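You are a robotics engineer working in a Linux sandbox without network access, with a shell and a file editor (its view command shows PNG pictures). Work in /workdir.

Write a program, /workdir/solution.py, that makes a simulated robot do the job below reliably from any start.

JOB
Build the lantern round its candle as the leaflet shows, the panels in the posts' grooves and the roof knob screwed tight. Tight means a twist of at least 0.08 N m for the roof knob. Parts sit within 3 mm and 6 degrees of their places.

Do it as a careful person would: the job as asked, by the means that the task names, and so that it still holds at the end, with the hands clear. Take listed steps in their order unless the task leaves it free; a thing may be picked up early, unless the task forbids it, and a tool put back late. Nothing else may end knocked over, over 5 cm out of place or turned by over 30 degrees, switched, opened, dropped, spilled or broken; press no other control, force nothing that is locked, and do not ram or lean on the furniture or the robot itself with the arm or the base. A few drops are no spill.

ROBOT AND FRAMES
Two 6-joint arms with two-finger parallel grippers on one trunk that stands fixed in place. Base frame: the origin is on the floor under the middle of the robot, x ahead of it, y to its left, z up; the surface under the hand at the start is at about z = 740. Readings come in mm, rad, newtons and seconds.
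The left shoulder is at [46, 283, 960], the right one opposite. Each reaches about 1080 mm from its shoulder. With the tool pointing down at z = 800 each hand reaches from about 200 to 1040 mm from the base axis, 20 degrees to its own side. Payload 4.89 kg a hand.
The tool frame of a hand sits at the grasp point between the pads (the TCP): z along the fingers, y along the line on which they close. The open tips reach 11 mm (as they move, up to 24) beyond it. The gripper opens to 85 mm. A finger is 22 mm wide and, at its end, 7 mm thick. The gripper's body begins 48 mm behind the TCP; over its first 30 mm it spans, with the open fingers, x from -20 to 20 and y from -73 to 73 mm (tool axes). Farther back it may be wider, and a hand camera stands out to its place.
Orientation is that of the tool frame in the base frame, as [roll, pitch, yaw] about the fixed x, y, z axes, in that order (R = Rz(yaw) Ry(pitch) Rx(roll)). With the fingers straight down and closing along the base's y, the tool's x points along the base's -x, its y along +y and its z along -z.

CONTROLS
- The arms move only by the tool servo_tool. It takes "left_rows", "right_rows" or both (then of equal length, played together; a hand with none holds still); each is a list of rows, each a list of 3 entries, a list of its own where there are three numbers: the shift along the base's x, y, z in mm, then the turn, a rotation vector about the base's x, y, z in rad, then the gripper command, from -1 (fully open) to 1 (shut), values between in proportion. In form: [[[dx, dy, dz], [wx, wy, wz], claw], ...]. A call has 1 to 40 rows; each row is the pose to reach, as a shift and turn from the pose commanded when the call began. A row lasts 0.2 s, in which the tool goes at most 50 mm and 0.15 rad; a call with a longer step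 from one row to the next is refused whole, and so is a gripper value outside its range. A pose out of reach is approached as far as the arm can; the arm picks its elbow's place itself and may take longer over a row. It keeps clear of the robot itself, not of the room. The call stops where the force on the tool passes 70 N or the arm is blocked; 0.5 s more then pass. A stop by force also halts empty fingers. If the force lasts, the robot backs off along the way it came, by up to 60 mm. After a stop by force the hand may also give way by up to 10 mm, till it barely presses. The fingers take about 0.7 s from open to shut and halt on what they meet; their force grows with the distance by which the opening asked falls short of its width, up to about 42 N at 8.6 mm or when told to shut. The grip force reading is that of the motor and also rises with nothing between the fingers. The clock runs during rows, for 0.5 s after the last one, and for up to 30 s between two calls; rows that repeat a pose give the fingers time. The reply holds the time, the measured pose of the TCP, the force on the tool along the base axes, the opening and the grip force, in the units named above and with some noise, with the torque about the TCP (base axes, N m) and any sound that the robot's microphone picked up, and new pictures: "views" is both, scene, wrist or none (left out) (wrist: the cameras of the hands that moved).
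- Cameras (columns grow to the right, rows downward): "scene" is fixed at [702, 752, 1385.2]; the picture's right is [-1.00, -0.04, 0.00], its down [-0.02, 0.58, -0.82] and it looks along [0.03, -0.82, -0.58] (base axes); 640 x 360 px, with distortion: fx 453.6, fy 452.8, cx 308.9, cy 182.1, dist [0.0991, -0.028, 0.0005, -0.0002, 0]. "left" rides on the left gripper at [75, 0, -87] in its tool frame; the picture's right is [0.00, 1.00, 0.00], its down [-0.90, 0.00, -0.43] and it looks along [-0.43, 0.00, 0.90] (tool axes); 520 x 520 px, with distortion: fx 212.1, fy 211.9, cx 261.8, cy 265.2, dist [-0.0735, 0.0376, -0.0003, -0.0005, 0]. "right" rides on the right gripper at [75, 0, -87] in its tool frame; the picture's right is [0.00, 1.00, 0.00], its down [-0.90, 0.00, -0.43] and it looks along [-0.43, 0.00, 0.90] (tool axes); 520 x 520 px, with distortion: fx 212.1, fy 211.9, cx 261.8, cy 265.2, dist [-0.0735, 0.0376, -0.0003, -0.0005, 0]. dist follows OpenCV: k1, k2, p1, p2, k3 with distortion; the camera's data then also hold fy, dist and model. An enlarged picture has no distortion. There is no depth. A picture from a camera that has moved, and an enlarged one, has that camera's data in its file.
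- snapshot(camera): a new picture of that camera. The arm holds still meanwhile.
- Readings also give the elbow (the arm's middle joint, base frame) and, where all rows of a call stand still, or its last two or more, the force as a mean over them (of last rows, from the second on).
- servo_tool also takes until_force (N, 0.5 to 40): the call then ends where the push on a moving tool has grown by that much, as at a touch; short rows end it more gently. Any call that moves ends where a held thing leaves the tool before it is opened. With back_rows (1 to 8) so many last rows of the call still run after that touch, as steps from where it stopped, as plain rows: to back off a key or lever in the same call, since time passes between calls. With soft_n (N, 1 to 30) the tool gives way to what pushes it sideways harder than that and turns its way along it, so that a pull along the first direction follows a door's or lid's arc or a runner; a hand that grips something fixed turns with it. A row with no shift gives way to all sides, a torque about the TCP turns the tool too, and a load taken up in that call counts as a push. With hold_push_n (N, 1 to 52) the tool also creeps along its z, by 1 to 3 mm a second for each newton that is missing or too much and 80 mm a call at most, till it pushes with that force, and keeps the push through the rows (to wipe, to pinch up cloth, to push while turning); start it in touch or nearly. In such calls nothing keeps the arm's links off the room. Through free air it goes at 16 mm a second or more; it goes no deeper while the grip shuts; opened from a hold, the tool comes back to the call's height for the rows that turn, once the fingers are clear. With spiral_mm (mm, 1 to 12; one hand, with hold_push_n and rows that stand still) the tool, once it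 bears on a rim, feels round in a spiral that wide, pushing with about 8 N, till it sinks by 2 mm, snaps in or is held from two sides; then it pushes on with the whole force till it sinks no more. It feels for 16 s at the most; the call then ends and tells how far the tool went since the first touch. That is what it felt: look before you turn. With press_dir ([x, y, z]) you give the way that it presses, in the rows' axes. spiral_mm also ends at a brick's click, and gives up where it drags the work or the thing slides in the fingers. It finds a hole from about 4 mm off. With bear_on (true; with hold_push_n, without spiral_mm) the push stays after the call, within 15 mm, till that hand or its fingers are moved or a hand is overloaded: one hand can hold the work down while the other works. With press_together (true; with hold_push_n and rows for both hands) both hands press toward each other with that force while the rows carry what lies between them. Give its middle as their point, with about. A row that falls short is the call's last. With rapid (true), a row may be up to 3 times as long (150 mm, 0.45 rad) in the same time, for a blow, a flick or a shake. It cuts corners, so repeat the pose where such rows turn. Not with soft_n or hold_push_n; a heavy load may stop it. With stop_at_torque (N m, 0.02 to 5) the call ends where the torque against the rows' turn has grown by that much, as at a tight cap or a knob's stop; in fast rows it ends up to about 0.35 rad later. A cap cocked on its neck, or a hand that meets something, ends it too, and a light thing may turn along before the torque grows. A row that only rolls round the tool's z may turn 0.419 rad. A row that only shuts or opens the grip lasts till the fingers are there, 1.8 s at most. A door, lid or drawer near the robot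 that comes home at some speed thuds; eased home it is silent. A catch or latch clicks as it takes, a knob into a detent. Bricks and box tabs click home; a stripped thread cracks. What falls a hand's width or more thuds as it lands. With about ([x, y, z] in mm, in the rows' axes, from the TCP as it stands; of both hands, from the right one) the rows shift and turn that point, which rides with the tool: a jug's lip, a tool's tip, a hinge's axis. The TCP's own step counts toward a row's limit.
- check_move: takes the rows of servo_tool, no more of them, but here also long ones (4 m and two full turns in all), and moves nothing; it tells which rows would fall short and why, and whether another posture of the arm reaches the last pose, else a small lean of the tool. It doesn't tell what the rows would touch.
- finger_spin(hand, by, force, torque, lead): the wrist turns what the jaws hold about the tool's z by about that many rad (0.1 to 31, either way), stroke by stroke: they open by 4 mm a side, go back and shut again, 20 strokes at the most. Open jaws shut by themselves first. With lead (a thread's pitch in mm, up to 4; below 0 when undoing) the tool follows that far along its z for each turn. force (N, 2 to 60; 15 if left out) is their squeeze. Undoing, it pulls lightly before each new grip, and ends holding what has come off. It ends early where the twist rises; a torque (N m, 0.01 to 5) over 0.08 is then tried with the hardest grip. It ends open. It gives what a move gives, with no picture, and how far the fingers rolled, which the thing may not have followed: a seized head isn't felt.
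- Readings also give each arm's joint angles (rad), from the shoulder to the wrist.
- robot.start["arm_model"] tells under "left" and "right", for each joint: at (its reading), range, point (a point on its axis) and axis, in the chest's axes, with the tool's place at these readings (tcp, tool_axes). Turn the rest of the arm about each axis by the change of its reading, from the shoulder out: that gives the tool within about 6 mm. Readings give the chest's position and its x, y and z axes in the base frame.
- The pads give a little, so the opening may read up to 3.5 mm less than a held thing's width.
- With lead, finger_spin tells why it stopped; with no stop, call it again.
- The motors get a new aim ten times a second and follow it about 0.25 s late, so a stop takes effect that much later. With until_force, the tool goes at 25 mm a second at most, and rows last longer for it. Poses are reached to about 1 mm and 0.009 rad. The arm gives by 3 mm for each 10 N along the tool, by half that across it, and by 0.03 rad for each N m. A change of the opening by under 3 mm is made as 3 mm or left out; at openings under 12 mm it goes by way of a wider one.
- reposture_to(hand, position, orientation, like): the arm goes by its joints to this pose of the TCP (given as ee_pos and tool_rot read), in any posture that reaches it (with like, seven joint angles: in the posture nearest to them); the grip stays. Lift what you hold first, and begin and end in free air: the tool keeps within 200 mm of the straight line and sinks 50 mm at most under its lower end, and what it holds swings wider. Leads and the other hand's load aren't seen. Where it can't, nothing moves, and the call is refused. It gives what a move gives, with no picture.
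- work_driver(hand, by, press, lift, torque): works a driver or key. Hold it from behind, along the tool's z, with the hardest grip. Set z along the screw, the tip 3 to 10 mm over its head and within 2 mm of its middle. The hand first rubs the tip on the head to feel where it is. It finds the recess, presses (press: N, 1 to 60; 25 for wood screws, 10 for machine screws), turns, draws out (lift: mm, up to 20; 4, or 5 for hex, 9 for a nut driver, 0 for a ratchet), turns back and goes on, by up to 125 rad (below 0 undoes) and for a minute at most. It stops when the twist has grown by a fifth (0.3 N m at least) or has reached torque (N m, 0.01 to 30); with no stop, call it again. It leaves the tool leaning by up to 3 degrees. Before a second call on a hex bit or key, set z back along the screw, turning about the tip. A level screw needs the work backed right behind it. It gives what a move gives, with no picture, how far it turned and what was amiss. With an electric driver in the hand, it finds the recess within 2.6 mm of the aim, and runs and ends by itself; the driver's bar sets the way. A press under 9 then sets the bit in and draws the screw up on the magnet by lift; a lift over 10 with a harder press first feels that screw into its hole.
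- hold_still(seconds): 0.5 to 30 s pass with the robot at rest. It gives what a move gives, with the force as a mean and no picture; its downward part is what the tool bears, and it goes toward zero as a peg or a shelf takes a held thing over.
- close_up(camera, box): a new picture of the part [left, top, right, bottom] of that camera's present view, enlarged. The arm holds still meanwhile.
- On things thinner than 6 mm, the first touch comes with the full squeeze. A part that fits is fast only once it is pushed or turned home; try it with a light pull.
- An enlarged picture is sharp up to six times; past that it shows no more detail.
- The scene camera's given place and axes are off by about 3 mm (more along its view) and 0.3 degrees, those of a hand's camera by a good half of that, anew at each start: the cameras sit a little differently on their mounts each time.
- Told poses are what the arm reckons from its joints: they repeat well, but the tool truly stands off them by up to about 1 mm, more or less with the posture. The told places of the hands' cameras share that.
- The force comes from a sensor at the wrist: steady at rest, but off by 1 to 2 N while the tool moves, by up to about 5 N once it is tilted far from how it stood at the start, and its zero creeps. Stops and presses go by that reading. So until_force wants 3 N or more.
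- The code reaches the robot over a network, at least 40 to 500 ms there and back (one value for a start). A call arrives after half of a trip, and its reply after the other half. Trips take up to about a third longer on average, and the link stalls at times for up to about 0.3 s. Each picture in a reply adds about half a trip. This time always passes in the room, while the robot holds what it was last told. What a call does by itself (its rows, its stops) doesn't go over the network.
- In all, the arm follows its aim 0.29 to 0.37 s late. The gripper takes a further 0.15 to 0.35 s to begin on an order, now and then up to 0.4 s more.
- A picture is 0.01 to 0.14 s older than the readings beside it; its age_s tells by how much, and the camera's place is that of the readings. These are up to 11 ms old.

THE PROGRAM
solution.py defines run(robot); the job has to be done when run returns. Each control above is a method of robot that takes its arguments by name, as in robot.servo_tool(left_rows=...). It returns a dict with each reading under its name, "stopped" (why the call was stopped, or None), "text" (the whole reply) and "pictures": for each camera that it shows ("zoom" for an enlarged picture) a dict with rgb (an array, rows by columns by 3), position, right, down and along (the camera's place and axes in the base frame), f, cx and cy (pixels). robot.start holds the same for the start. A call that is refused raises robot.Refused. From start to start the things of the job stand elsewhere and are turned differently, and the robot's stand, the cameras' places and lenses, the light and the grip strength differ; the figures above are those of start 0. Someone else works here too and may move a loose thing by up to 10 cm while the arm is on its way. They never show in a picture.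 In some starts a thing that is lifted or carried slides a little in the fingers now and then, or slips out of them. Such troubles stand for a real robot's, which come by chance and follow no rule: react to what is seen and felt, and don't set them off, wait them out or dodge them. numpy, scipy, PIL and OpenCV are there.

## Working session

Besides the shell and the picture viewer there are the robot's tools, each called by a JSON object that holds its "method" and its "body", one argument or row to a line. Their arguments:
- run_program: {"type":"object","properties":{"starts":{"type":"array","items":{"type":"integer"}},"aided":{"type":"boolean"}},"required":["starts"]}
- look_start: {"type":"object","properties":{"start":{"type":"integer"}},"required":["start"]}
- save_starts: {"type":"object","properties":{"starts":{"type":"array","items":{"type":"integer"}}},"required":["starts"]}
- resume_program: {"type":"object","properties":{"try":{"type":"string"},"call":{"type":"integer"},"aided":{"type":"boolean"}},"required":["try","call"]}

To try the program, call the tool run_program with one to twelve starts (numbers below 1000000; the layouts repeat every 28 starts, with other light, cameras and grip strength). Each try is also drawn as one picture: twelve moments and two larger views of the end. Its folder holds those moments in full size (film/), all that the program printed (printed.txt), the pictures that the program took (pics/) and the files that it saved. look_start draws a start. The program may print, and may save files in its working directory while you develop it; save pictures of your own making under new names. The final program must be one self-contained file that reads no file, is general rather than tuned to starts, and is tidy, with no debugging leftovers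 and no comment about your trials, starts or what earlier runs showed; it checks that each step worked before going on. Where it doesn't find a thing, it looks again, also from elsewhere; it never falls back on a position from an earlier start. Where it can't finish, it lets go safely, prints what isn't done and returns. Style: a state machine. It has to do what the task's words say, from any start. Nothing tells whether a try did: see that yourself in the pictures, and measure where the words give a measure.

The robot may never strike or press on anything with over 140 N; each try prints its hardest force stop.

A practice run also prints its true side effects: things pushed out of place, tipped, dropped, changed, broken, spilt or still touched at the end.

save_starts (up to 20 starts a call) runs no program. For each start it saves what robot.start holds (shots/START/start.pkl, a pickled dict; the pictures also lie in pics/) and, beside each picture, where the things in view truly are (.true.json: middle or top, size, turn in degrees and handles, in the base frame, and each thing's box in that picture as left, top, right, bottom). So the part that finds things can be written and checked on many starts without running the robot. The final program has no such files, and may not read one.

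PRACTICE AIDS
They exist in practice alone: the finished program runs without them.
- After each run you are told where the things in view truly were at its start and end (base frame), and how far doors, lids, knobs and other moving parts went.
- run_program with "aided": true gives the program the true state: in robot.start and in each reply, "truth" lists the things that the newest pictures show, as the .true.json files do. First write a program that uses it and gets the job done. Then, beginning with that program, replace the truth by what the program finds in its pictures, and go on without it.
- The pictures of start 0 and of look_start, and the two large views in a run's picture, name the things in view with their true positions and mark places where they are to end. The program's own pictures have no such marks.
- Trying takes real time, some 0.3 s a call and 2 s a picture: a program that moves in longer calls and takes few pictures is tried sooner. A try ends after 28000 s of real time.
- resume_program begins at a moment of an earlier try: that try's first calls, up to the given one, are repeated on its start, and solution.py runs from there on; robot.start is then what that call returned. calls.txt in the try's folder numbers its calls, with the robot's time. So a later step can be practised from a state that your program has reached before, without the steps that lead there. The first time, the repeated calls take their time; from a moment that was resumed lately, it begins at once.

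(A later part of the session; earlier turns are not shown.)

```bash
cd /workdir; cat src/g_bench.py
```

```text
# ---------------------------------------------------------------------------------------------
# The bench: what stands where, and the hands' moves and looks among it
# ---------------------------------------------------------------------------------------------

SURE = 0.5             # the share of its edges from which a thing counts as seen
IDLE_HAND = Shape([box((-110, -90, -330), (125, 90, 25))])
TABLE = Shape([box((-1000, -1000, -100), (1000, 1000, 0))])

# Kept out of, as seen from the board's middle: the leaflet's stand behind it and the wall to its right.
LEAFLET_FOOT = vec((235, -350, -9), (195, -220, -9), (195, 260, -9))
SURROUNDINGS = [Shape([np.r_[LEAFLET_FOOT, LEAFLET_FOOT + (156, 0, 220), LEAFLET_FOOT + (300, 0, 0)]]),
                Shape([box((-900, -800, -100), (900, -615, 900))])]


class Bench:
    def __init__(self, robot):
        self.hands = [Hand(robot, "left"), Hand(robot, "right")]
        self.things, self.lost = [], []
        self.room = [(TABLE, pose(BENCH_TOP * Z))]
        self.board = None
        self.wary = False       # after trouble, not all may stand where it is thought to
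        self.steps = leaflet()
        self.seats = [seat for step in self.steps for seat in step]

    @property
    def base(self):
        return self.seats[0].thing

    @property
    def built(self):
        return [seat.thing for seat in self.seats if seat.thing]

    def shapes(self, *without):
        return [(thing.shape, thing.where) for thing in self.things if thing not in without]

    @property
    def known(self):
        """The shapes of the things that are not lost."""
        return self.shapes(*self.lost, *self.built * (self.base in self.lost))

    @property
    def lantern(self):
        """All that is built so far, as one body."""
        return Kind("lantern", merged([(part.shape, inverse(self.base.where) @ part.where) for part in self.built]), 4)

    def obstacles(self, hand):
        return self.room + self.shapes(hand.load) + [(IDLE_HAND, other.tool) for other in self.hands if other is not hand]

    def marks(self, seat):
        return np.vstack([carry(bearer.thing.where @ inverse(bearer.where), points) for bearer, points in seat.marks])

    def goal(self, seat):
        """Where a part belongs, given how the things that bear it truly stand."""
        planned = carry(self.base.where, np.vstack([points for _, points in seat.marks]))
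        return planar_fit(planned, self.marks(seat)) @ self.base.where @ seat.where

    def home(self, seat):
        return shifted(self.goal(seat), -seat.thread * Z)

    def at_seat(self, seat, part):
        """Whether a part is in or right over a seat."""
        return length(place_of(part.where - self.goal(seat))[:2]) < 20

    def in_place(self, seat, part):
        error = inverse(self.home(seat)) @ part.where
        twist = 0.0 if part.kind.sides == ROUND else wrap(yaw_of(error), 2 * math.pi / part.kind.sides)
        return length(place_of(error)) < 2.8 and max(abs(twist), tilt_of(error)) < 5 * DEG

    # Moving

    def travel(self, hand, goal):
        if distance(hand.aimed, goal) > 1.0:
            for stopover, highest in route(hand, goal, self.obstacles(hand)):
                guard = {"until_force": 18.0} if self.wary and highest > 0.5 else {}
                hand.move(stopover, step=40.0 if highest < 2 else 20.0, **guard)
                if hand.stopped or distance(hand.tool, stopover) > 10:
                    raise Trouble(f"the {hand.side} hand was held up on its way")

    def take_up(self, hand):
        """Makes this the working hand."""
        for other in self.hands:
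            if other is not hand:
                self.travel(other, other.home)
        if self.base and not hand.calibrated:
            self.calibrate(hand)

    def face(self, hand, points, liked, floor=BENCH_TOP, subjects=()):
        """Takes the hand, above a given height, to a pose near the liked one that shows the points well."""
        centre = points.mean(axis=0)
        shifts = vec((0, 0, 0), (60, 0, 0), (-60, 0, 0), (0, 70, 0), (0, -70, 0), (0, 0, 50), (0, 0, 110), (0, 0, -40))
        tools = np.array([shifted(turned(turned(liked, lean * DEG * liked[:3, 1], centre), yaw * DEG * Z, centre), shift)
                          for yaw in (0, 25, -25, 55, -55, 90, -90) for lean in (0, 12, -12, -25) for shift in shifts])
        risks = risk(hand, tools, self.obstacles(hand) + [(TABLE, pose((floor - MARGIN / 2) * Z))])
        costs = 30 * risks + distance(liked, tools)
        others, best = self.shapes(hand.load, *subjects), (30 * BARRED, None)
        for tool, cost in zip(tools[np.argsort(costs)], np.sort(costs)):
            if cost < best[0]:
                cost += 500 * (1 - hand.sees(tool, points, others).mean())
                best = min(best, (cost, tool), key=lambda choice: choice[0])
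        if best[1] is None:
            raise NoWay(f"the {hand.side} hand finds no place to look from")
        self.travel(hand, best[1])

    # Measuring

    def rests(self, kind, guess):
        """How a thing may rest near a guess: level as a rule, but a round one may hang over the board's edge."""
        if kind.sides != ROUND or guess[2, 3] > BOARD_TOP + 10:
            return [guess]
        level = pose(carry(guess, kind.shape.middle) * (1, 1, 0) + BOARD_TOP * Z, yaw_of(guess) * Z)
        at, radius = place_of(inverse(self.board) @ level)[:2], kind.shape.high[0]
        over, axis = max(zip(np.abs(at) - BOARD.shape.high[:2], range(2)))
        rests = [level] if over < 8 else []
        if -8 < over < radius:
            out, beyond = self.board[:3, axis] * np.sign(at[axis]), max(over - 2, 0)
            tilt = math.asin(9 / (radius + beyond))
            foot = shifted(level, -(kind.shape.middle[2] * out + beyond * Z) * math.sin(tilt))
            rests.append(tipped(foot, tilt * np.cross(Z, out)))
        if over > radius - 8:
            rests.append(shifted(level, (BENCH_TOP - BOARD_TOP) * Z))
        return rests

    def fit_resting(self, view, kind, guess, spread, others):
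        """The best-borne-out pose of a thing at rest near a guess, with its support."""
        yaw = 0.0 if kind.sides == ROUND else min(0.05, spread / length(kind.shape.high[:2]))
        fits = []
        for rest in self.rests(kind, guess):
            sway = 0.025 * (tilt_of(rest) > 3 * DEG)
            freedom = freedoms((spread, spread, 25 * sway if self.base else 2.0), (sway, sway, yaw))
            fits.append(locate([view], kind.shape, rest, freedom, others))
        return max(fits, key=lambda found: found[1] - 0.15 * tilt_of(found[0]))

    def fit_grooves(self, view, where, others):
        """Turns a standing post so that its grooves lie as the picture shows them."""
        tops = [locate([view], POST_TOP, where @ turn, freedoms((1, 1, 0), (0, 0, 0.03)), others)
                for turn in quarters(pose())]
        return max(enumerate(tops), key=lambda top: top[1][1] - 0.04 * bool(top[0]))

    def measure(self, view, thing, spread):
        """Fits a resting thing anew; tells whether the picture bears it out."""
        where, share = self.fit_resting(view, thing.kind, thing.where, spread, self.shapes(thing))
        if share > SURE and thing.kind is POST and thing not in self.built:
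            where = where @ pose(turn=self.fit_grooves(view, where, self.shapes(thing))[0] * QUARTER * Z)
        if share > SURE:
            thing.where = where
        return share > SURE

    def measure_lantern(self, view, spread, pivot):
        """Fits the lantern anew, most exactly at a given point; tells whether the picture bears it out."""
        choices = [(handicap, 0, freedoms((size, size, 0), (0, 0, size / 150))) for handicap, size in ((0, spread), (0.2, 7))]
        where, share = fit([view], self.lantern.shape, self.base.where, choices, self.shapes(*self.built), pivot)
        if share > SURE:
            self.move_lantern(where)
        return share > SURE

    def move_lantern(self, where):
        motion = where @ inverse(self.base.where)
        for thing in self.built:
            thing.where = motion @ thing.where

    def measure_load(self, hand, view, felt=False):
        """Finds how the load sits between the pads: as it was, swung round, or slid down, unless its height was felt."""
        kind, across = hand.load.kind, unit(view.tool[:3, 1] * (1, 1, 0))
        axes = np.c_[np.cross(across, Z), across, Z]
        sway = float(kind is not KNOB)      # a ball shows no tilt
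        droop = 0.06 * (kind is FRAME)      # the frame is held by one rail
        drop, slide = vec(0.4, 0.3) * kind.grasp * (not felt)
        choices = [(0.0, 0, freedoms((0.6, 0.3, 0), (0, 0.005 * sway, 0), axes)),
                   (0.05, 0, freedoms((0.4 if sway else 1.5, 0.3, 0), (0, 0.06 * sway, 0), axes)),
                   (0.05, drop, freedoms((0.7 * sway, 0.3, slide), (0, 0.015 * sway, 0), axes)),
                   (0.12, drop, freedoms((2 * sway, 0.3, slide), (droop, 0.08 * sway, 0), axes))]
        where, share = fit([view], kind.shape, view.tool @ hand.grip, choices, self.shapes(hand.load),
                           carry(view.tool, 12 * Z))
        if share < 0.7 * SURE:
            raise Trouble(f"the {kind.name} cannot be made out in the fingers")
        hand.grip = inverse(view.tool) @ where
        hand.load.where = hand.tool @ hand.grip

    def calibrate(self, hand):
        """Works out, from four views of the base, how the camera sits on its gripper."""
        top = self.base.where @ pose(30 * Z)
        outline = carry(top, square(82, 0))
        sightings = []
        for yaw, lean in (0, -15), (0, 15), (-90 * hand.sign, 0), (80 * hand.sign, -30):
            self.face(hand, outline, hand.aiming(tool_pose(Z, yaw * DEG, lean * DEG), place_of(top), 300), BOARD_TOP + 160, self.built)
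            view, others = hand.look(self.base.corners, 10), self.shapes(self.base)
            where, share = locate([view], BASE.shape, self.base.where, freedoms((3.5, 3.5, 2), (0, 0, 0.02)), others)
            if share < SURE:
                raise Trouble("the base is not where it was seen")
            where = refine([view], BASE.shape, where, freedoms((3, 3, 3), (0.003, 0.003, 0.02)), others)
            sightings.append((view.camera, inverse(view.camera) @ where @ pose(30 * Z)))

        def misfit(values):
            mount, base = pose(values[:3], values[3:6]), pose(place_of(top) + values[6:9], values[9] * Z)
            errors = [values[:3] / 1.8, values[3:6] / 0.003]
            for camera, sighting in sightings:
                seen = camera @ mount @ sighting
                errors += [place_of(seen - base) / (0.25, 0.25, 0.45), turn_between(base, seen) / (0.004, 0.004, 0.001)]
            return np.concatenate(errors)

        values = least_squares(misfit, np.r_[np.zeros(9), yaw_of(top)]).x
        hand.mount, hand.offset, hand.calibrated = hand.mount @ pose(values[:3], values[3:6]), -values[8] * Z, True
        self.move_lantern(pose(place_of(self.base.where) + values[6:9] * (1, 1, 0), values[9] * Z))

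    # Searching

    def vacant(self, kind, where):
        """Whether a thing could lie there: on or by the board, and not in another's place."""
        if self.board is None:
            return True
        footprint = carry(where, np.r_[kind.shape.skin, [Z]]) * (1, 1, 0) + (BOARD_TOP + 9) * Z
        gaps = [shape.gap(carry(inverse(place), footprint), 0.0, 1.0).min() for shape, place in self.known]
        return min(gaps) > -3 and (np.abs(place_of(inverse(self.board) @ where))[:2] < (215, 560)).all()

    def judge(self, view, kind, guess):
        """The pose that fits best near a guess, and its support, counting less where little of it is in sight."""
        others = self.known
        where, share = self.fit_resting(view, kind, guess, 5.0 if kind.sides == ROUND else 3.0, others)
        if kind is POST:
            where, share = self.fit_grooves(view, where, others)[1]
        seen = view.sees(carry(where, kind.shape.skin + Z), others).mean()
        return where, share * min(1.0, seen / 0.4)

    def confirm(self, hand, kind, guess):
        return self.judge(hand.look(carry(guess, kind.shape.corners), 12), kind, guess)

    def find(self, hand, view, kind, sure):
        """The best-borne-out pose of a thing of this kind that the picture shows, or None."""
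        turn = {ROUND: 0.0, 2: math.pi}.get(kind.sides, QUARTER)
        guesses = (guess for guess in scan(view, kind.shape, pose(BOARD_TOP * Z), turn) if self.vacant(kind, guess))
        fits = sorted((self.judge(view, kind, guess) for guess in itertools.islice(guesses, 5)), key=lambda f: -f[1])
        best = None, sure
        for guess, share in fits[:3]:
            if share > sure - 0.1 and best[1] < 0.78:
                best = max(best, self.confirm(hand, kind, guess), key=lambda f: f[1])
        return best[0]

    def wanted(self, kind):
        return kind.count - sum(thing.kind is kind and thing not in self.lost for thing in self.things)

    def lose(self, thing):
        """Counts a thing as lost; a rack and the parts in it are lost together."""
        kinds = next((pair for pair in RACKS.items() if thing.kind in pair), [thing.kind])
        spared = self.lost + self.built[1:] + [hand.load for hand in self.hands]
        self.lost += [other for other in self.things if other.kind in kinds and other not in spared]

    def note(self, kind, where):
        """Enters a thing that was found; the nearest lost one of its kind is taken to be it."""
        missing = [thing for thing in self.lost if thing.kind is kind]
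        if not missing:
            self.things.append(Thing(kind, where))
            return
        thing = min(missing, key=lambda thing: length(place_of(thing.where - where)))
        self.lost.remove(thing)
        if thing is self.base:
            self.move_lantern(where)
        else:
            thing.where = where

    def taken(self, kind, where, *without):
        return any(thing.kind is kind and length(place_of(thing.where - where)) < 10
                   for thing in self.things if thing not in without)

    def sought(self, kind):
        """A thing as it is looked for: the base with what is built on it, a rack with the parts in it."""
        if kind is BASE:
            return self.lantern
        racks = [thing for thing in self.things if thing.kind is kind]
        stock = [(PLAIN_POST if inmate is POST else inmate.shape, at) for inmate, at in kind.slots
                 if not racks or self.taken(inmate, racks[0].where @ at)]
        return Kind(kind.name, merged([(kind.shape, pose())] + stock), kind.sides) if stock else kind

    def search(self, hand, view, sure):
        """Looks through a wide picture for all that is wanted: in the racks, where it last was, then anywhere."""
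        for kind in filter(self.wanted, KIT):
            if kind in RACKS and self.wanted(RACKS[kind]):
                continue
            sought = self.sought(kind)
            slots = [rack.where @ at for rack in self.things for inmate, at in rack.kind.slots if inmate is kind]
            slots.sort(key=lambda at: length(place_of(at - view.camera)))
            for slot in slots + [thing.where for thing in self.lost if thing.kind is kind]:
                if self.wanted(kind) and not self.taken(kind, slot, *self.lost):
                    if view.sees(carry(slot, sought.shape.skin)).mean() > 0.6:
                        where, share = self.confirm(hand, sought, slot)
                        if share > sure - 0.1:
                            self.note(kind, where)
            while self.wanted(kind) and (where := self.find(hand, view, sought, sure)) is not None:
                self.note(kind, where)

    def find_board(self):
        """Finds the base, and the board that it stands on, from high over the bench."""
        for y in -200, 200, -420, 0:
            hand = self.hands[y <= 0]
            self.take_up(hand)
            self.travel(hand, tool_pose((800, y, 1085)))
            view = hand.look(box((560, y - 500, BOARD_TOP), (1030, y + 500, BOARD_TOP)))
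            base = self.find(hand, view, BASE, 0.65)
            if base is not None:
                guesses = [guess for guess in scan(view, BOARD.shape, pose(BOARD_TOP * Z), 20 * DEG)
                           if (np.abs(place_of(guess - base)) < (100, 300, 10)).all()]
                fits = [locate([view], BOARD.shape, guess, freedoms((3, 3, 0), (0, 0, 0.01)), [(BASE.shape, base)])
                        for guess in guesses[:4]]
                board, share = max(fits, key=lambda f: f[1], default=(None, 0.0))
                if share > SURE:
                    self.board, self.seats[0].thing = board, Thing(BASE, shifted(base, (BOARD_TOP - base[2, 3]) * Z))
                    self.things += [Thing(BOARD, board), self.base]
                    self.room += [(shape, board) for shape in SURROUNDINGS]
                    return self.take_up(hand)
        raise Trouble("the base is nowhere to be seen")

    def stations(self):
        """Places to look from, each with its hand: over what was lost, over the board's halves, then slantwise."""
        for thing in {thing.kind: thing for thing in self.lost}.values():
            if self.wanted(thing.kind):
                x, y, _ = place_of(inverse(self.board) @ thing.where)
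                yield self.hands[int(y < 60)], (np.clip(x, -60, 30), y), 170, None
        for hand in self.hands:
            yield hand, (-10, 235 * hand.sign), 230, None
        for (x, y, yaw, lean), hand in itertools.product(
                ((80, 330, 60, -10), (-120, 300, -50, -10), (60, 110, -60, 0), (-120, 110, 40, -20)), self.hands):
            yield hand, (x, y * hand.sign), 180, tool_pose(Z, yaw * hand.sign * DEG, lean * DEG)

    def survey(self):
        """Looks the board over, from ever new places, until everything is found."""
        for number, (hand, (x, y), half, slant) in enumerate(self.stations()):
            if not any(self.wanted(kind) for kind in KIT):
                return
            hand = next((holder for holder in self.hands if holder.load), hand)
            self.take_up(hand)
            middle = carry(self.board, (x, y, 0))
            liked = tool_pose(middle + (25, 0, 336)) if slant is None else hand.aiming(slant, middle, 380)
            with contextlib.suppress(NoWay):
                self.face(hand, middle[None], liked, BOARD_TOP + 200, self.things)
                self.search(hand, hand.look(middle + square(half, 0)), 0.72 - 0.012 * number)

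    def check(self, hand, *without):
        """Takes a wide picture; a loose thing that should show in it but does not counts as lost."""
        view = hand.look(carry(hand.tool @ hand.mount, square(1000, 100)))
        for thing in self.things:
            if thing.kind is not BOARD and thing not in (*self.built[1:], *self.lost, *without):
                others = self.shapes(thing, *self.built * (thing is self.base))
                if view.sees(carry(thing.where, thing.shape.skin + Z), others).mean() > 0.55:
                    if support([view], thing.shape, thing.where, self.shapes(thing)) < SURE:
                        closer = hand.look(thing.corners, 12)
                        if not (self.measure_lantern(closer, 3.0, place_of(thing.where)) if thing is self.base else self.measure(closer, thing, 3.0)):
                            self.lose(thing)
```

```bash
cd /workdir; cat src/h_build.py
```

```text
# ---------------------------------------------------------------------------------------------
# The state machine: each state does one step, checks it and gives the next state.
#
#   begin -> survey -> choose -> view_seat -> sight -> pick -> bring -> (sound) -> enter -> lower -> release
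#   release -> choose, for the next part; the knob goes by tighten; the end is inspect -> park.
#   Any trouble leads to recover, and from there by put_back or release to a new survey.
# ---------------------------------------------------------------------------------------------

HOVER = 3.0             # how high over its hole a part is lined up
APPROACH = SAG + 18     # and how high it is brought there
SOUNDED = POST, PANEL, KNOB     # how far down these hang in the fingers is hard to see
PECKS = np.r_[np.zeros((2, 3)), circle(0.5, 0, 4), circle(1.0, 0, 8)[[1, 5, 3, 7, 0, 4, 2, 6]], circle(1.6, 0, 8)]
CANT = 4.5 * DEG        # a panel goes into its grooves corner by corner
RACK_PLAY = 2.2 * DEG   # how far a panel may be tipped in its rack, to bring it within reach
TIGHT = 0.13            # N m, well over what the job asks
PATIENCE = 7            # how often a state may come round before one more part is in its place


def entries(seat, grip):
    """The part's poses, as seen from its seat, where it meets a rim; each with the point that is to go in."""
    if seat.kind is not PANEL:
        return [(pose(seat.depth * Z), np.zeros(3))]
    far = -np.sign(grip[0, 0])      # the end that is turned away from the camera goes first
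    corners = [side * 51.5 * X for side in (far, -far)]
    return [(pose(corner * 51 / 51.5 + seat.depth * Z, far * CANT * Y) @ pose(-corner), corner) for corner in corners]


class Builder:
    def __init__(self, robot):
        self.robot, self.bench = robot, Bench(robot)
        self.hand = self.bench.hands[1]
        self.seat = self.part = self.plan = self.origin = None
        self.snags = 0                              # troubles since the part was picked up
        self.shunned = collections.Counter()        # troubles by hand, kind of part and hold
        self.tight = self.ending = False
        self.doubts = []

    def run(self):
        state, visits = self.begin, collections.Counter()
        while state:
            stage = state, len(self.bench.built)
            visits[stage] += 1
            try:
                state = state() if visits[stage] <= PATIENCE else self.give_up
            except (Trouble, self.robot.Refused) as trouble:
                print(f"Trouble: {trouble}")
                state = None if self.ending else self.recover
        self.report()

    def begin(self):
        for hand in self.bench.hands:
            hand.shift(max(hand.home[2, 3] - hand.tool[2, 3], 0) * Z)
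        self.bench.find_board()
        return self.survey

    def survey(self):
        if not self.hand.load:
            self.part = None
        self.bench.survey()
        return self.bring if self.hand.load else self.choose

    def choose(self):
        """Ticks off a part that is in its place. Then takes the farthest open seat of the leaflet's
        next step, and the part, hand and grip that suit it."""
        bench, self.part = self.bench, None
        seats = next(filter(None, ([seat for seat in step if not seat.thing] for step in bench.steps)), None)
        if seats is None:
            return self.inspect
        kind = seats[0].kind
        parts = [thing for thing in bench.things if thing.kind is kind and thing not in bench.built + bench.lost]
        for seat, part in itertools.product(seats, parts):
            if bench.at_seat(seat, part):
                if bench.in_place(seat, part) and (self.tight or not seat.thread):
                    part.where = min(part.where @ kind.turns, key=lambda turn: distance(turn, bench.home(seat)))
                    seat.thing, bench.wary = part, bench.wary and bool(bench.lost)
                    return self.choose
                seats, parts = [seat], [part]
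                break
        if not parts or bench.base in bench.lost:
            raise Trouble(f"the {(kind if not parts else BASE).name} is not to be found")
        seats = sorted(seats, key=lambda seat: -bench.goal(seat)[0, 3])[:len(parts)]
        plans = [min(pair) for pair in zip(*(self.plans(hand, seats, parts) for hand in bench.hands))]
        costs = np.reshape([plan.cost for plan in plans], (len(seats), -1))
        costs[1:] = np.minimum(costs[1:], BARRED)
        plan = plans[linear_sum_assignment(costs)[1][0]]
        if plan.cost >= 6 * BARRED:
            raise Trouble(f"no grip takes the {kind.name} to its place")
        bench.take_up(plan.hand)
        self.seat, self.plan, self.hand, self.part = seats[0], plan, plan.hand, plan.part
        self.part.where = self.part.where @ plan.pick_grip @ inverse(plan.place_grip)
        return self.view_seat

    def plans(self, hand, seats, parts):
        """For each seat and each part, this hand's best plan; later seats need not mind the other parts."""
        bench, kind = self.bench, seats[0].kind
        room = bench.room + [(IDLE_HAND, other.home) for other in bench.hands if other is not hand]
        tips = [0 * Y, -RACK_PLAY * Y] if kind is PANEL else [0 * Y]
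        dislikes = kind.dislikes + [20 * self.shunned[hand, kind, hold] ** 2 for hold in range(len(kind.grips))]

        @functools.cache
        def picks(part, later):
            obstacles = room + bench.shapes(*(parts if later else [part]))
            return [grip_costs(hand, kind, tipped(part.where, tip), obstacles, kind.lift) + 30 * tip.any() for tip in tips]

        for seat in seats:
            later = seat is not seats[0]
            gone = [part for part in parts if later or bench.at_seat(seat, part)]
            goal, obstacles = bench.goal(seat), room + bench.shapes(*gone)
            places = grip_costs(hand, kind, goal, obstacles, seat.depth + 15)
            tools = [shifted(goal, HOVER * Z) @ entries(seat, grip)[0][0] @ grip for grip in kind.grips.reshape(-1, 4, 4)]
            places += 6 * risk(hand, np.array(tools), obstacles, kind.width).reshape(places.shape)
            places += dislikes[:, None] + 10 * (hand is not self.hand)
            for part in parts:
                yield min(best_plan(hand, part, tip, costs, places) for tip, costs in zip(tips, picks(part, later)))

    def view_seat(self):
        """Measures what is to bear the part, while the hand is still empty."""
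        bench, hand = self.bench, self.hand
        marks = bench.marks(self.seat) + 0.5 * Z
        middle, bearers = marks.mean(axis=0), [bearer.thing for bearer, _ in self.seat.marks]
        liked = hand.aiming(bench.goal(self.seat) @ self.plan.place_grip, middle, 190 + 0.4 * np.ptp(marks, axis=0).max())
        hand.jaws(OPEN)
        bench.face(hand, marks, liked, subjects=bearers + [self.part])
        view = hand.look(marks, 45)
        if not bench.measure_lantern(view, 3.0, middle):
            raise Trouble("the lantern is not as it was left")
        for bearer in bearers:
            if bearer is not bench.base:
                bench.measure(view, bearer, 1.0)
        return self.sight

    def sight(self):
        """Makes sure, from a safe height, that the part and the things round it are still there."""
        bench, hand, part = self.bench, self.hand, self.part
        before, corners, missing = part.where, part.corners, len(bench.lost)
        liked = hand.aiming(part.where @ self.plan.place_grip, carry(part.where, part.shape.high[2] * Z), 230)
        bench.face(hand, carry(part.where, part.shape.skin), liked, corners[:, 2].max() + 25, [part])
        if not bench.measure(hand.look(corners, 25), part, 4.0):
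            bench.lose(part)
        bench.check(hand, part)
        if len(bench.lost) > missing:
            return self.survey
        return self.pick if distance(before, part.where) < 8 else self.choose

    def pick(self):
        """Measures the part from right above, grips it and lifts it clear."""
        bench, hand, part, plan = self.bench, self.hand, self.part, self.plan
        kind, before, seated = part.kind, part.where, bench.at_seat(self.seat, part)
        hand.jaws(kind.opening)
        bench.travel(hand, raised(hand, tipped(part.where, plan.tip) @ plan.place_grip, kind.rise))
        if not bench.measure(hand.look(part.corners, 10), part, 2.1):
            bench.lose(part)
            return self.survey
        if distance(before, part.where) > 30:
            return self.choose
        self.origin, self.snags = tipped(part.where, plan.tip), 0
        tool = self.origin @ plan.place_grip
        hand.move(raised(hand, tool, kind.rise), step=10.0)
        hand.move(tool, step=4.0, until_force=8.0)
        if distance(hand.tool, tool) > 4:
            raise Trouble(f"the fingers meet something on their way round the {kind.name}")
        if seated and self.seat.thread:
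            return self.tighten
        hand.jaws(0)
        if abs(hand.width - kind.width + 1) > 3.5:
            raise Trouble(f"the fingers have not closed on the {kind.name}")
        miss = inverse(hand.tool) @ tool        # the pads square the part up, but leave it as it is in their plane
        hand.load = part
        hand.grip = pose(place_of(miss) * (1, 0, 1), turn_between(pose(), miss) * Y) @ inverse(plan.place_grip)
        lift = self.seat.depth + 15 - min(self.height(), self.seat.depth) if seated else kind.lift
        hand.move(raised(hand, hand.aimed, lift), step=5.0, until_force=15.0)
        if hand.stopped:
            hand.load = None
            raise Trouble(f"the {kind.name} does not come free")
        lifted = part.where
        bench.measure_load(hand, hand.look(part.corners, 10))
        slide = (lifted - part.where)[2, 3]
        return self.bring if slide < 0.45 * kind.grasp else self.put_back

    def bring(self):
        """Carries the part over its seat, and looks whether either has shifted."""
        bench, hand, seat = self.bench, self.hand, self.seat
        bench.travel(hand, raised(hand, bench.goal(seat) @ inverse(hand.grip), seat.depth + APPROACH))
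        view = hand.look(np.r_[self.part.corners, bench.marks(seat)], 25)
        bench.measure_load(hand, view)
        if not bench.measure_lantern(view, 2.0, bench.marks(seat).mean(axis=0)):
            raise Trouble("the lantern is not as it was left")
        return self.sound if seat.kind in SOUNDED else self.enter

    def sound(self):
        """Touches the rim beside the hole with the part's foot, to feel how far down it hangs."""
        bench, hand, seat, part = self.bench, self.hand, self.seat, self.part
        goal = bench.goal(seat)
        aside = PITCH * goal[:3, 0] if seat.kind is PANEL else 6 * hand.tool[:3, 1]
        tools = np.array([shifted(goal, side * aside) @ inverse(hand.grip) for side in (1, -1)])
        tool = tools[np.argmin(risk(hand, shifted(tools, (seat.depth + APPROACH) * Z), bench.obstacles(hand)))]
        hand.move(raised(hand, tool, seat.depth + APPROACH), step=15.0)
        hand.move(raised(hand, tool, seat.depth + 5), step=2.5, until_force=4.0)
        if not (hand.stopped or hand.feel(22, 1.2)):
            raise Trouble(f"the {part.kind.name} does not touch the rim")
        hand.grip = inverse(hand.tool) @ shifted(part.where, (seat.depth - self.height()) * Z)
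        hand.shift(9 * Z)
        bench.measure_load(hand, hand.look(part.corners, 10), felt=True)
        return self.enter

    def enter(self):
        """Lines the part up by sight and pecks with it until it goes in."""
        bench, hand, seat = self.bench, self.hand, self.seat
        for entry, point in entries(seat, inverse(hand.grip)):
            for offset in PECKS:
                hand.settle(shifted(bench.goal(seat) @ entry, HOVER * Z), point)
                if not self.look_at_seat():
                    raise Trouble("the lantern is not as it was left")
                rim = shifted(bench.goal(seat) @ entry, offset)
                hand.settle(shifted(rim, HOVER * Z), point)
                if not hand.feel(HOVER + 6.5, 1.5, 3.5) and seat.kind is PANEL:     # it may have swung instead
                    self.look_at_seat()
                if carry(self.part.where, point)[2] < carry(rim, point)[2] - min(3.2, seat.depth - 1.0):
                    break
            else:
                raise Trouble(f"the {seat.kind.name} does not go in")
        return self.lower

    def look_at_seat(self):
        """Measures the part and the lantern in one picture; tells whether the lantern was made out."""
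        bench, hand = self.bench, self.hand
        marks = bench.marks(self.seat)
        view = hand.look(np.vstack([self.part.corners] + [marks + corner for corner in square(10, 0)]), 6)
        bench.measure_load(hand, view, felt=self.seat.kind in SOUNDED)
        return bench.measure_lantern(view, 0.7, marks.mean(axis=0))

    def height(self):
        return (self.part.where - self.bench.goal(self.seat))[2, 3]

    def lower(self):
        """Lets the part down until its seat bears it; where it catches on the way, it is lifted and rocked."""
        bench, hand, seat = self.bench, self.hand, self.seat
        if seat.kind is PANEL:
            hand.settle(shifted(bench.goal(seat), (seat.depth - 11) * Z), np.zeros(3))
        for force in 5.0, 7.0, 9.0, 12.0:
            if self.height() > 10 and hand.feel(self.height() - 6, 3.5, 5.0):
                hand.shift(np.clip(seat.depth - 8 - self.height(), 1, 15) * Z)
                for way in 1, -2, 1:
                    hand.shift(way * 0.3 * force * hand.tool[:3, 1])
            elif hand.feel(max(self.height(), 0) + 3 + 0.7 * force, 1.5, force) and self.height() < 2.2:
                return self.tighten if seat.thread else self.release
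            else:
                self.look_at_seat()
                hand.shift(np.clip(place_of(bench.goal(seat) - self.part.where), -1, 1) * (1, 1, 0) + Z)
        if self.height() < seat.depth - 8:      # caught deep in its seat, it is let go rather than pulled at
            return self.release
        raise Trouble(f"the {seat.kind.name} does not come down on its seat")

    def tighten(self):
        """Spins the knob on until the wrist feels the torque."""
        hand, axis = self.hand, place_of(self.bench.goal(self.seat))
        hand.load, self.tight = None, False
        for _ in range(5):
            if hand.spin(20.0, TIGHT):
                self.tight = True
                return self.release
            hand.shift((axis - place_of(hand.aimed)) * (1, 1, 0))
        raise Trouble("the knob does not come tight")

    def let_go(self):
        hand, kind = self.hand, self.part.kind
        hand.load = None
        hand.jaws(kind.opening)
        hand.move(raised(hand, hand.aimed, kind.rise), step=8.0)

    def release(self):
        """Lets go, draws back and looks where the part has stayed."""
        bench, part, seat = self.bench, self.part, self.seat
        self.let_go()
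        if bench.at_seat(seat, part):
            home = bench.home(seat)
            caught = 4 < (part.where - home)[2, 3] < seat.depth + seat.thread
            guesses = [home, part.where] if caught else [home]
            view = self.hand.look(np.r_[part.corners, carry(home, part.shape.corners)], 10)
            part.where = max(guesses, key=lambda guess: bench.fit_resting(view, part.kind, guess, 1.5, bench.shapes(part))[1])
            if bench.measure(view, part, 1.5):
                return self.survey if bench.lost else self.choose
        elif part.where[2, 3] > BOARD_TOP + 6:
            part.where = pose(place_of(part.where) * (1, 1, 0) + BOARD_TOP * Z, yaw_of(part.where) * Z)
        bench.lose(part)
        return self.survey

    def recover(self):
        """Draws back, and has the lantern and a part that is no longer held looked for anew."""
        bench, hand = self.bench, self.hand
        if not bench.base:
            return self.begin
        bench.wary = True
        bench.lose(bench.base)
        if not self.part:
            return self.survey
        self.shunned[hand, self.part.kind, self.plan.hold] += 1
        if not hand.load:
            return self.release
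        top = max(thing.corners[:, 2].max() for thing in bench.built) + 5
        lift = np.clip(top - self.part.corners[:, 2].min(), 10, 140)
        hand.move(raised(hand, hand.aimed, lift), step=10.0, until_force=20.0)
        self.snags += 1
        return self.survey if self.snags < 2 else self.put_back

    def put_back(self):
        """Sets the part down where it was taken from, for a new grip."""
        hand, tool = self.hand, self.origin @ inverse(self.hand.grip)
        if length(place_of(self.part.where - self.origin)[:2]) > 8:
            self.bench.travel(hand, raised(hand, tool, self.part.kind.lift + SAG))
            self.bench.measure_load(hand, hand.look(self.part.corners, 10))
            tool = self.origin @ inverse(hand.grip)
        hand.move(shifted(tool, -5 * Z), step=3.0, until_force=6.0)
        return self.release

    def give_up(self):
        """Sets down what is still held: where it was taken from, else on what is under it."""
        hand, self.ending = self.hand, True
        if hand.load:
            with contextlib.suppress(Trouble):
                self.put_back()
            hand.feel(self.part.corners[:, 2].min() - BENCH_TOP + 5, 4.0, 5.0)
            self.let_go()
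        return self.park

    def inspect(self):
        """Looks the finished lantern over from two sides."""
        bench, hand, shares = self.bench, self.hand, {}
        corners = np.vstack([part.corners for part in bench.built])
        self.ending = True
        for yaw in -40 * DEG, 40 * DEG:
            with contextlib.suppress(NoWay):
                liked = hand.aiming(tool_pose(Z, yaw, 25 * DEG), carry(bench.base.where, 130 * Z), 360)
                bench.face(hand, corners[::20], liked, subjects=bench.built)
                view = hand.look(corners, 10)
                bench.measure_lantern(view, 2.0, place_of(bench.base.where))
                for part in bench.built:
                    if len(view.trace(part.shape, part.where, bench.shapes(part))[0]) > 25:
                        share = bench.fit_resting(view, part.kind, part.where, 1.0, bench.shapes(part))[1]
                        shares[part] = max(share, shares.get(part, 0.0))
        self.doubts = [part.kind.name for part, share in shares.items() if share < 0.7 * SURE]
        return self.park

    def park(self):
        for hand in self.bench.hands:
            self.bench.travel(hand, hand.home)

    def report(self):
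        undone = [f"{seat.kind.name} not in its place" for seat in self.bench.seats if not seat.thing]
        undone += [f"{name} no longer seen in its place" for name in self.doubts]
        undone += ["roof knob not tight"] * (not self.tight)
        print("Not done: " + "; ".join(undone) if undone else "The lantern is built and its knob is tight.")


def run(robot):
    Builder(robot).run()
```

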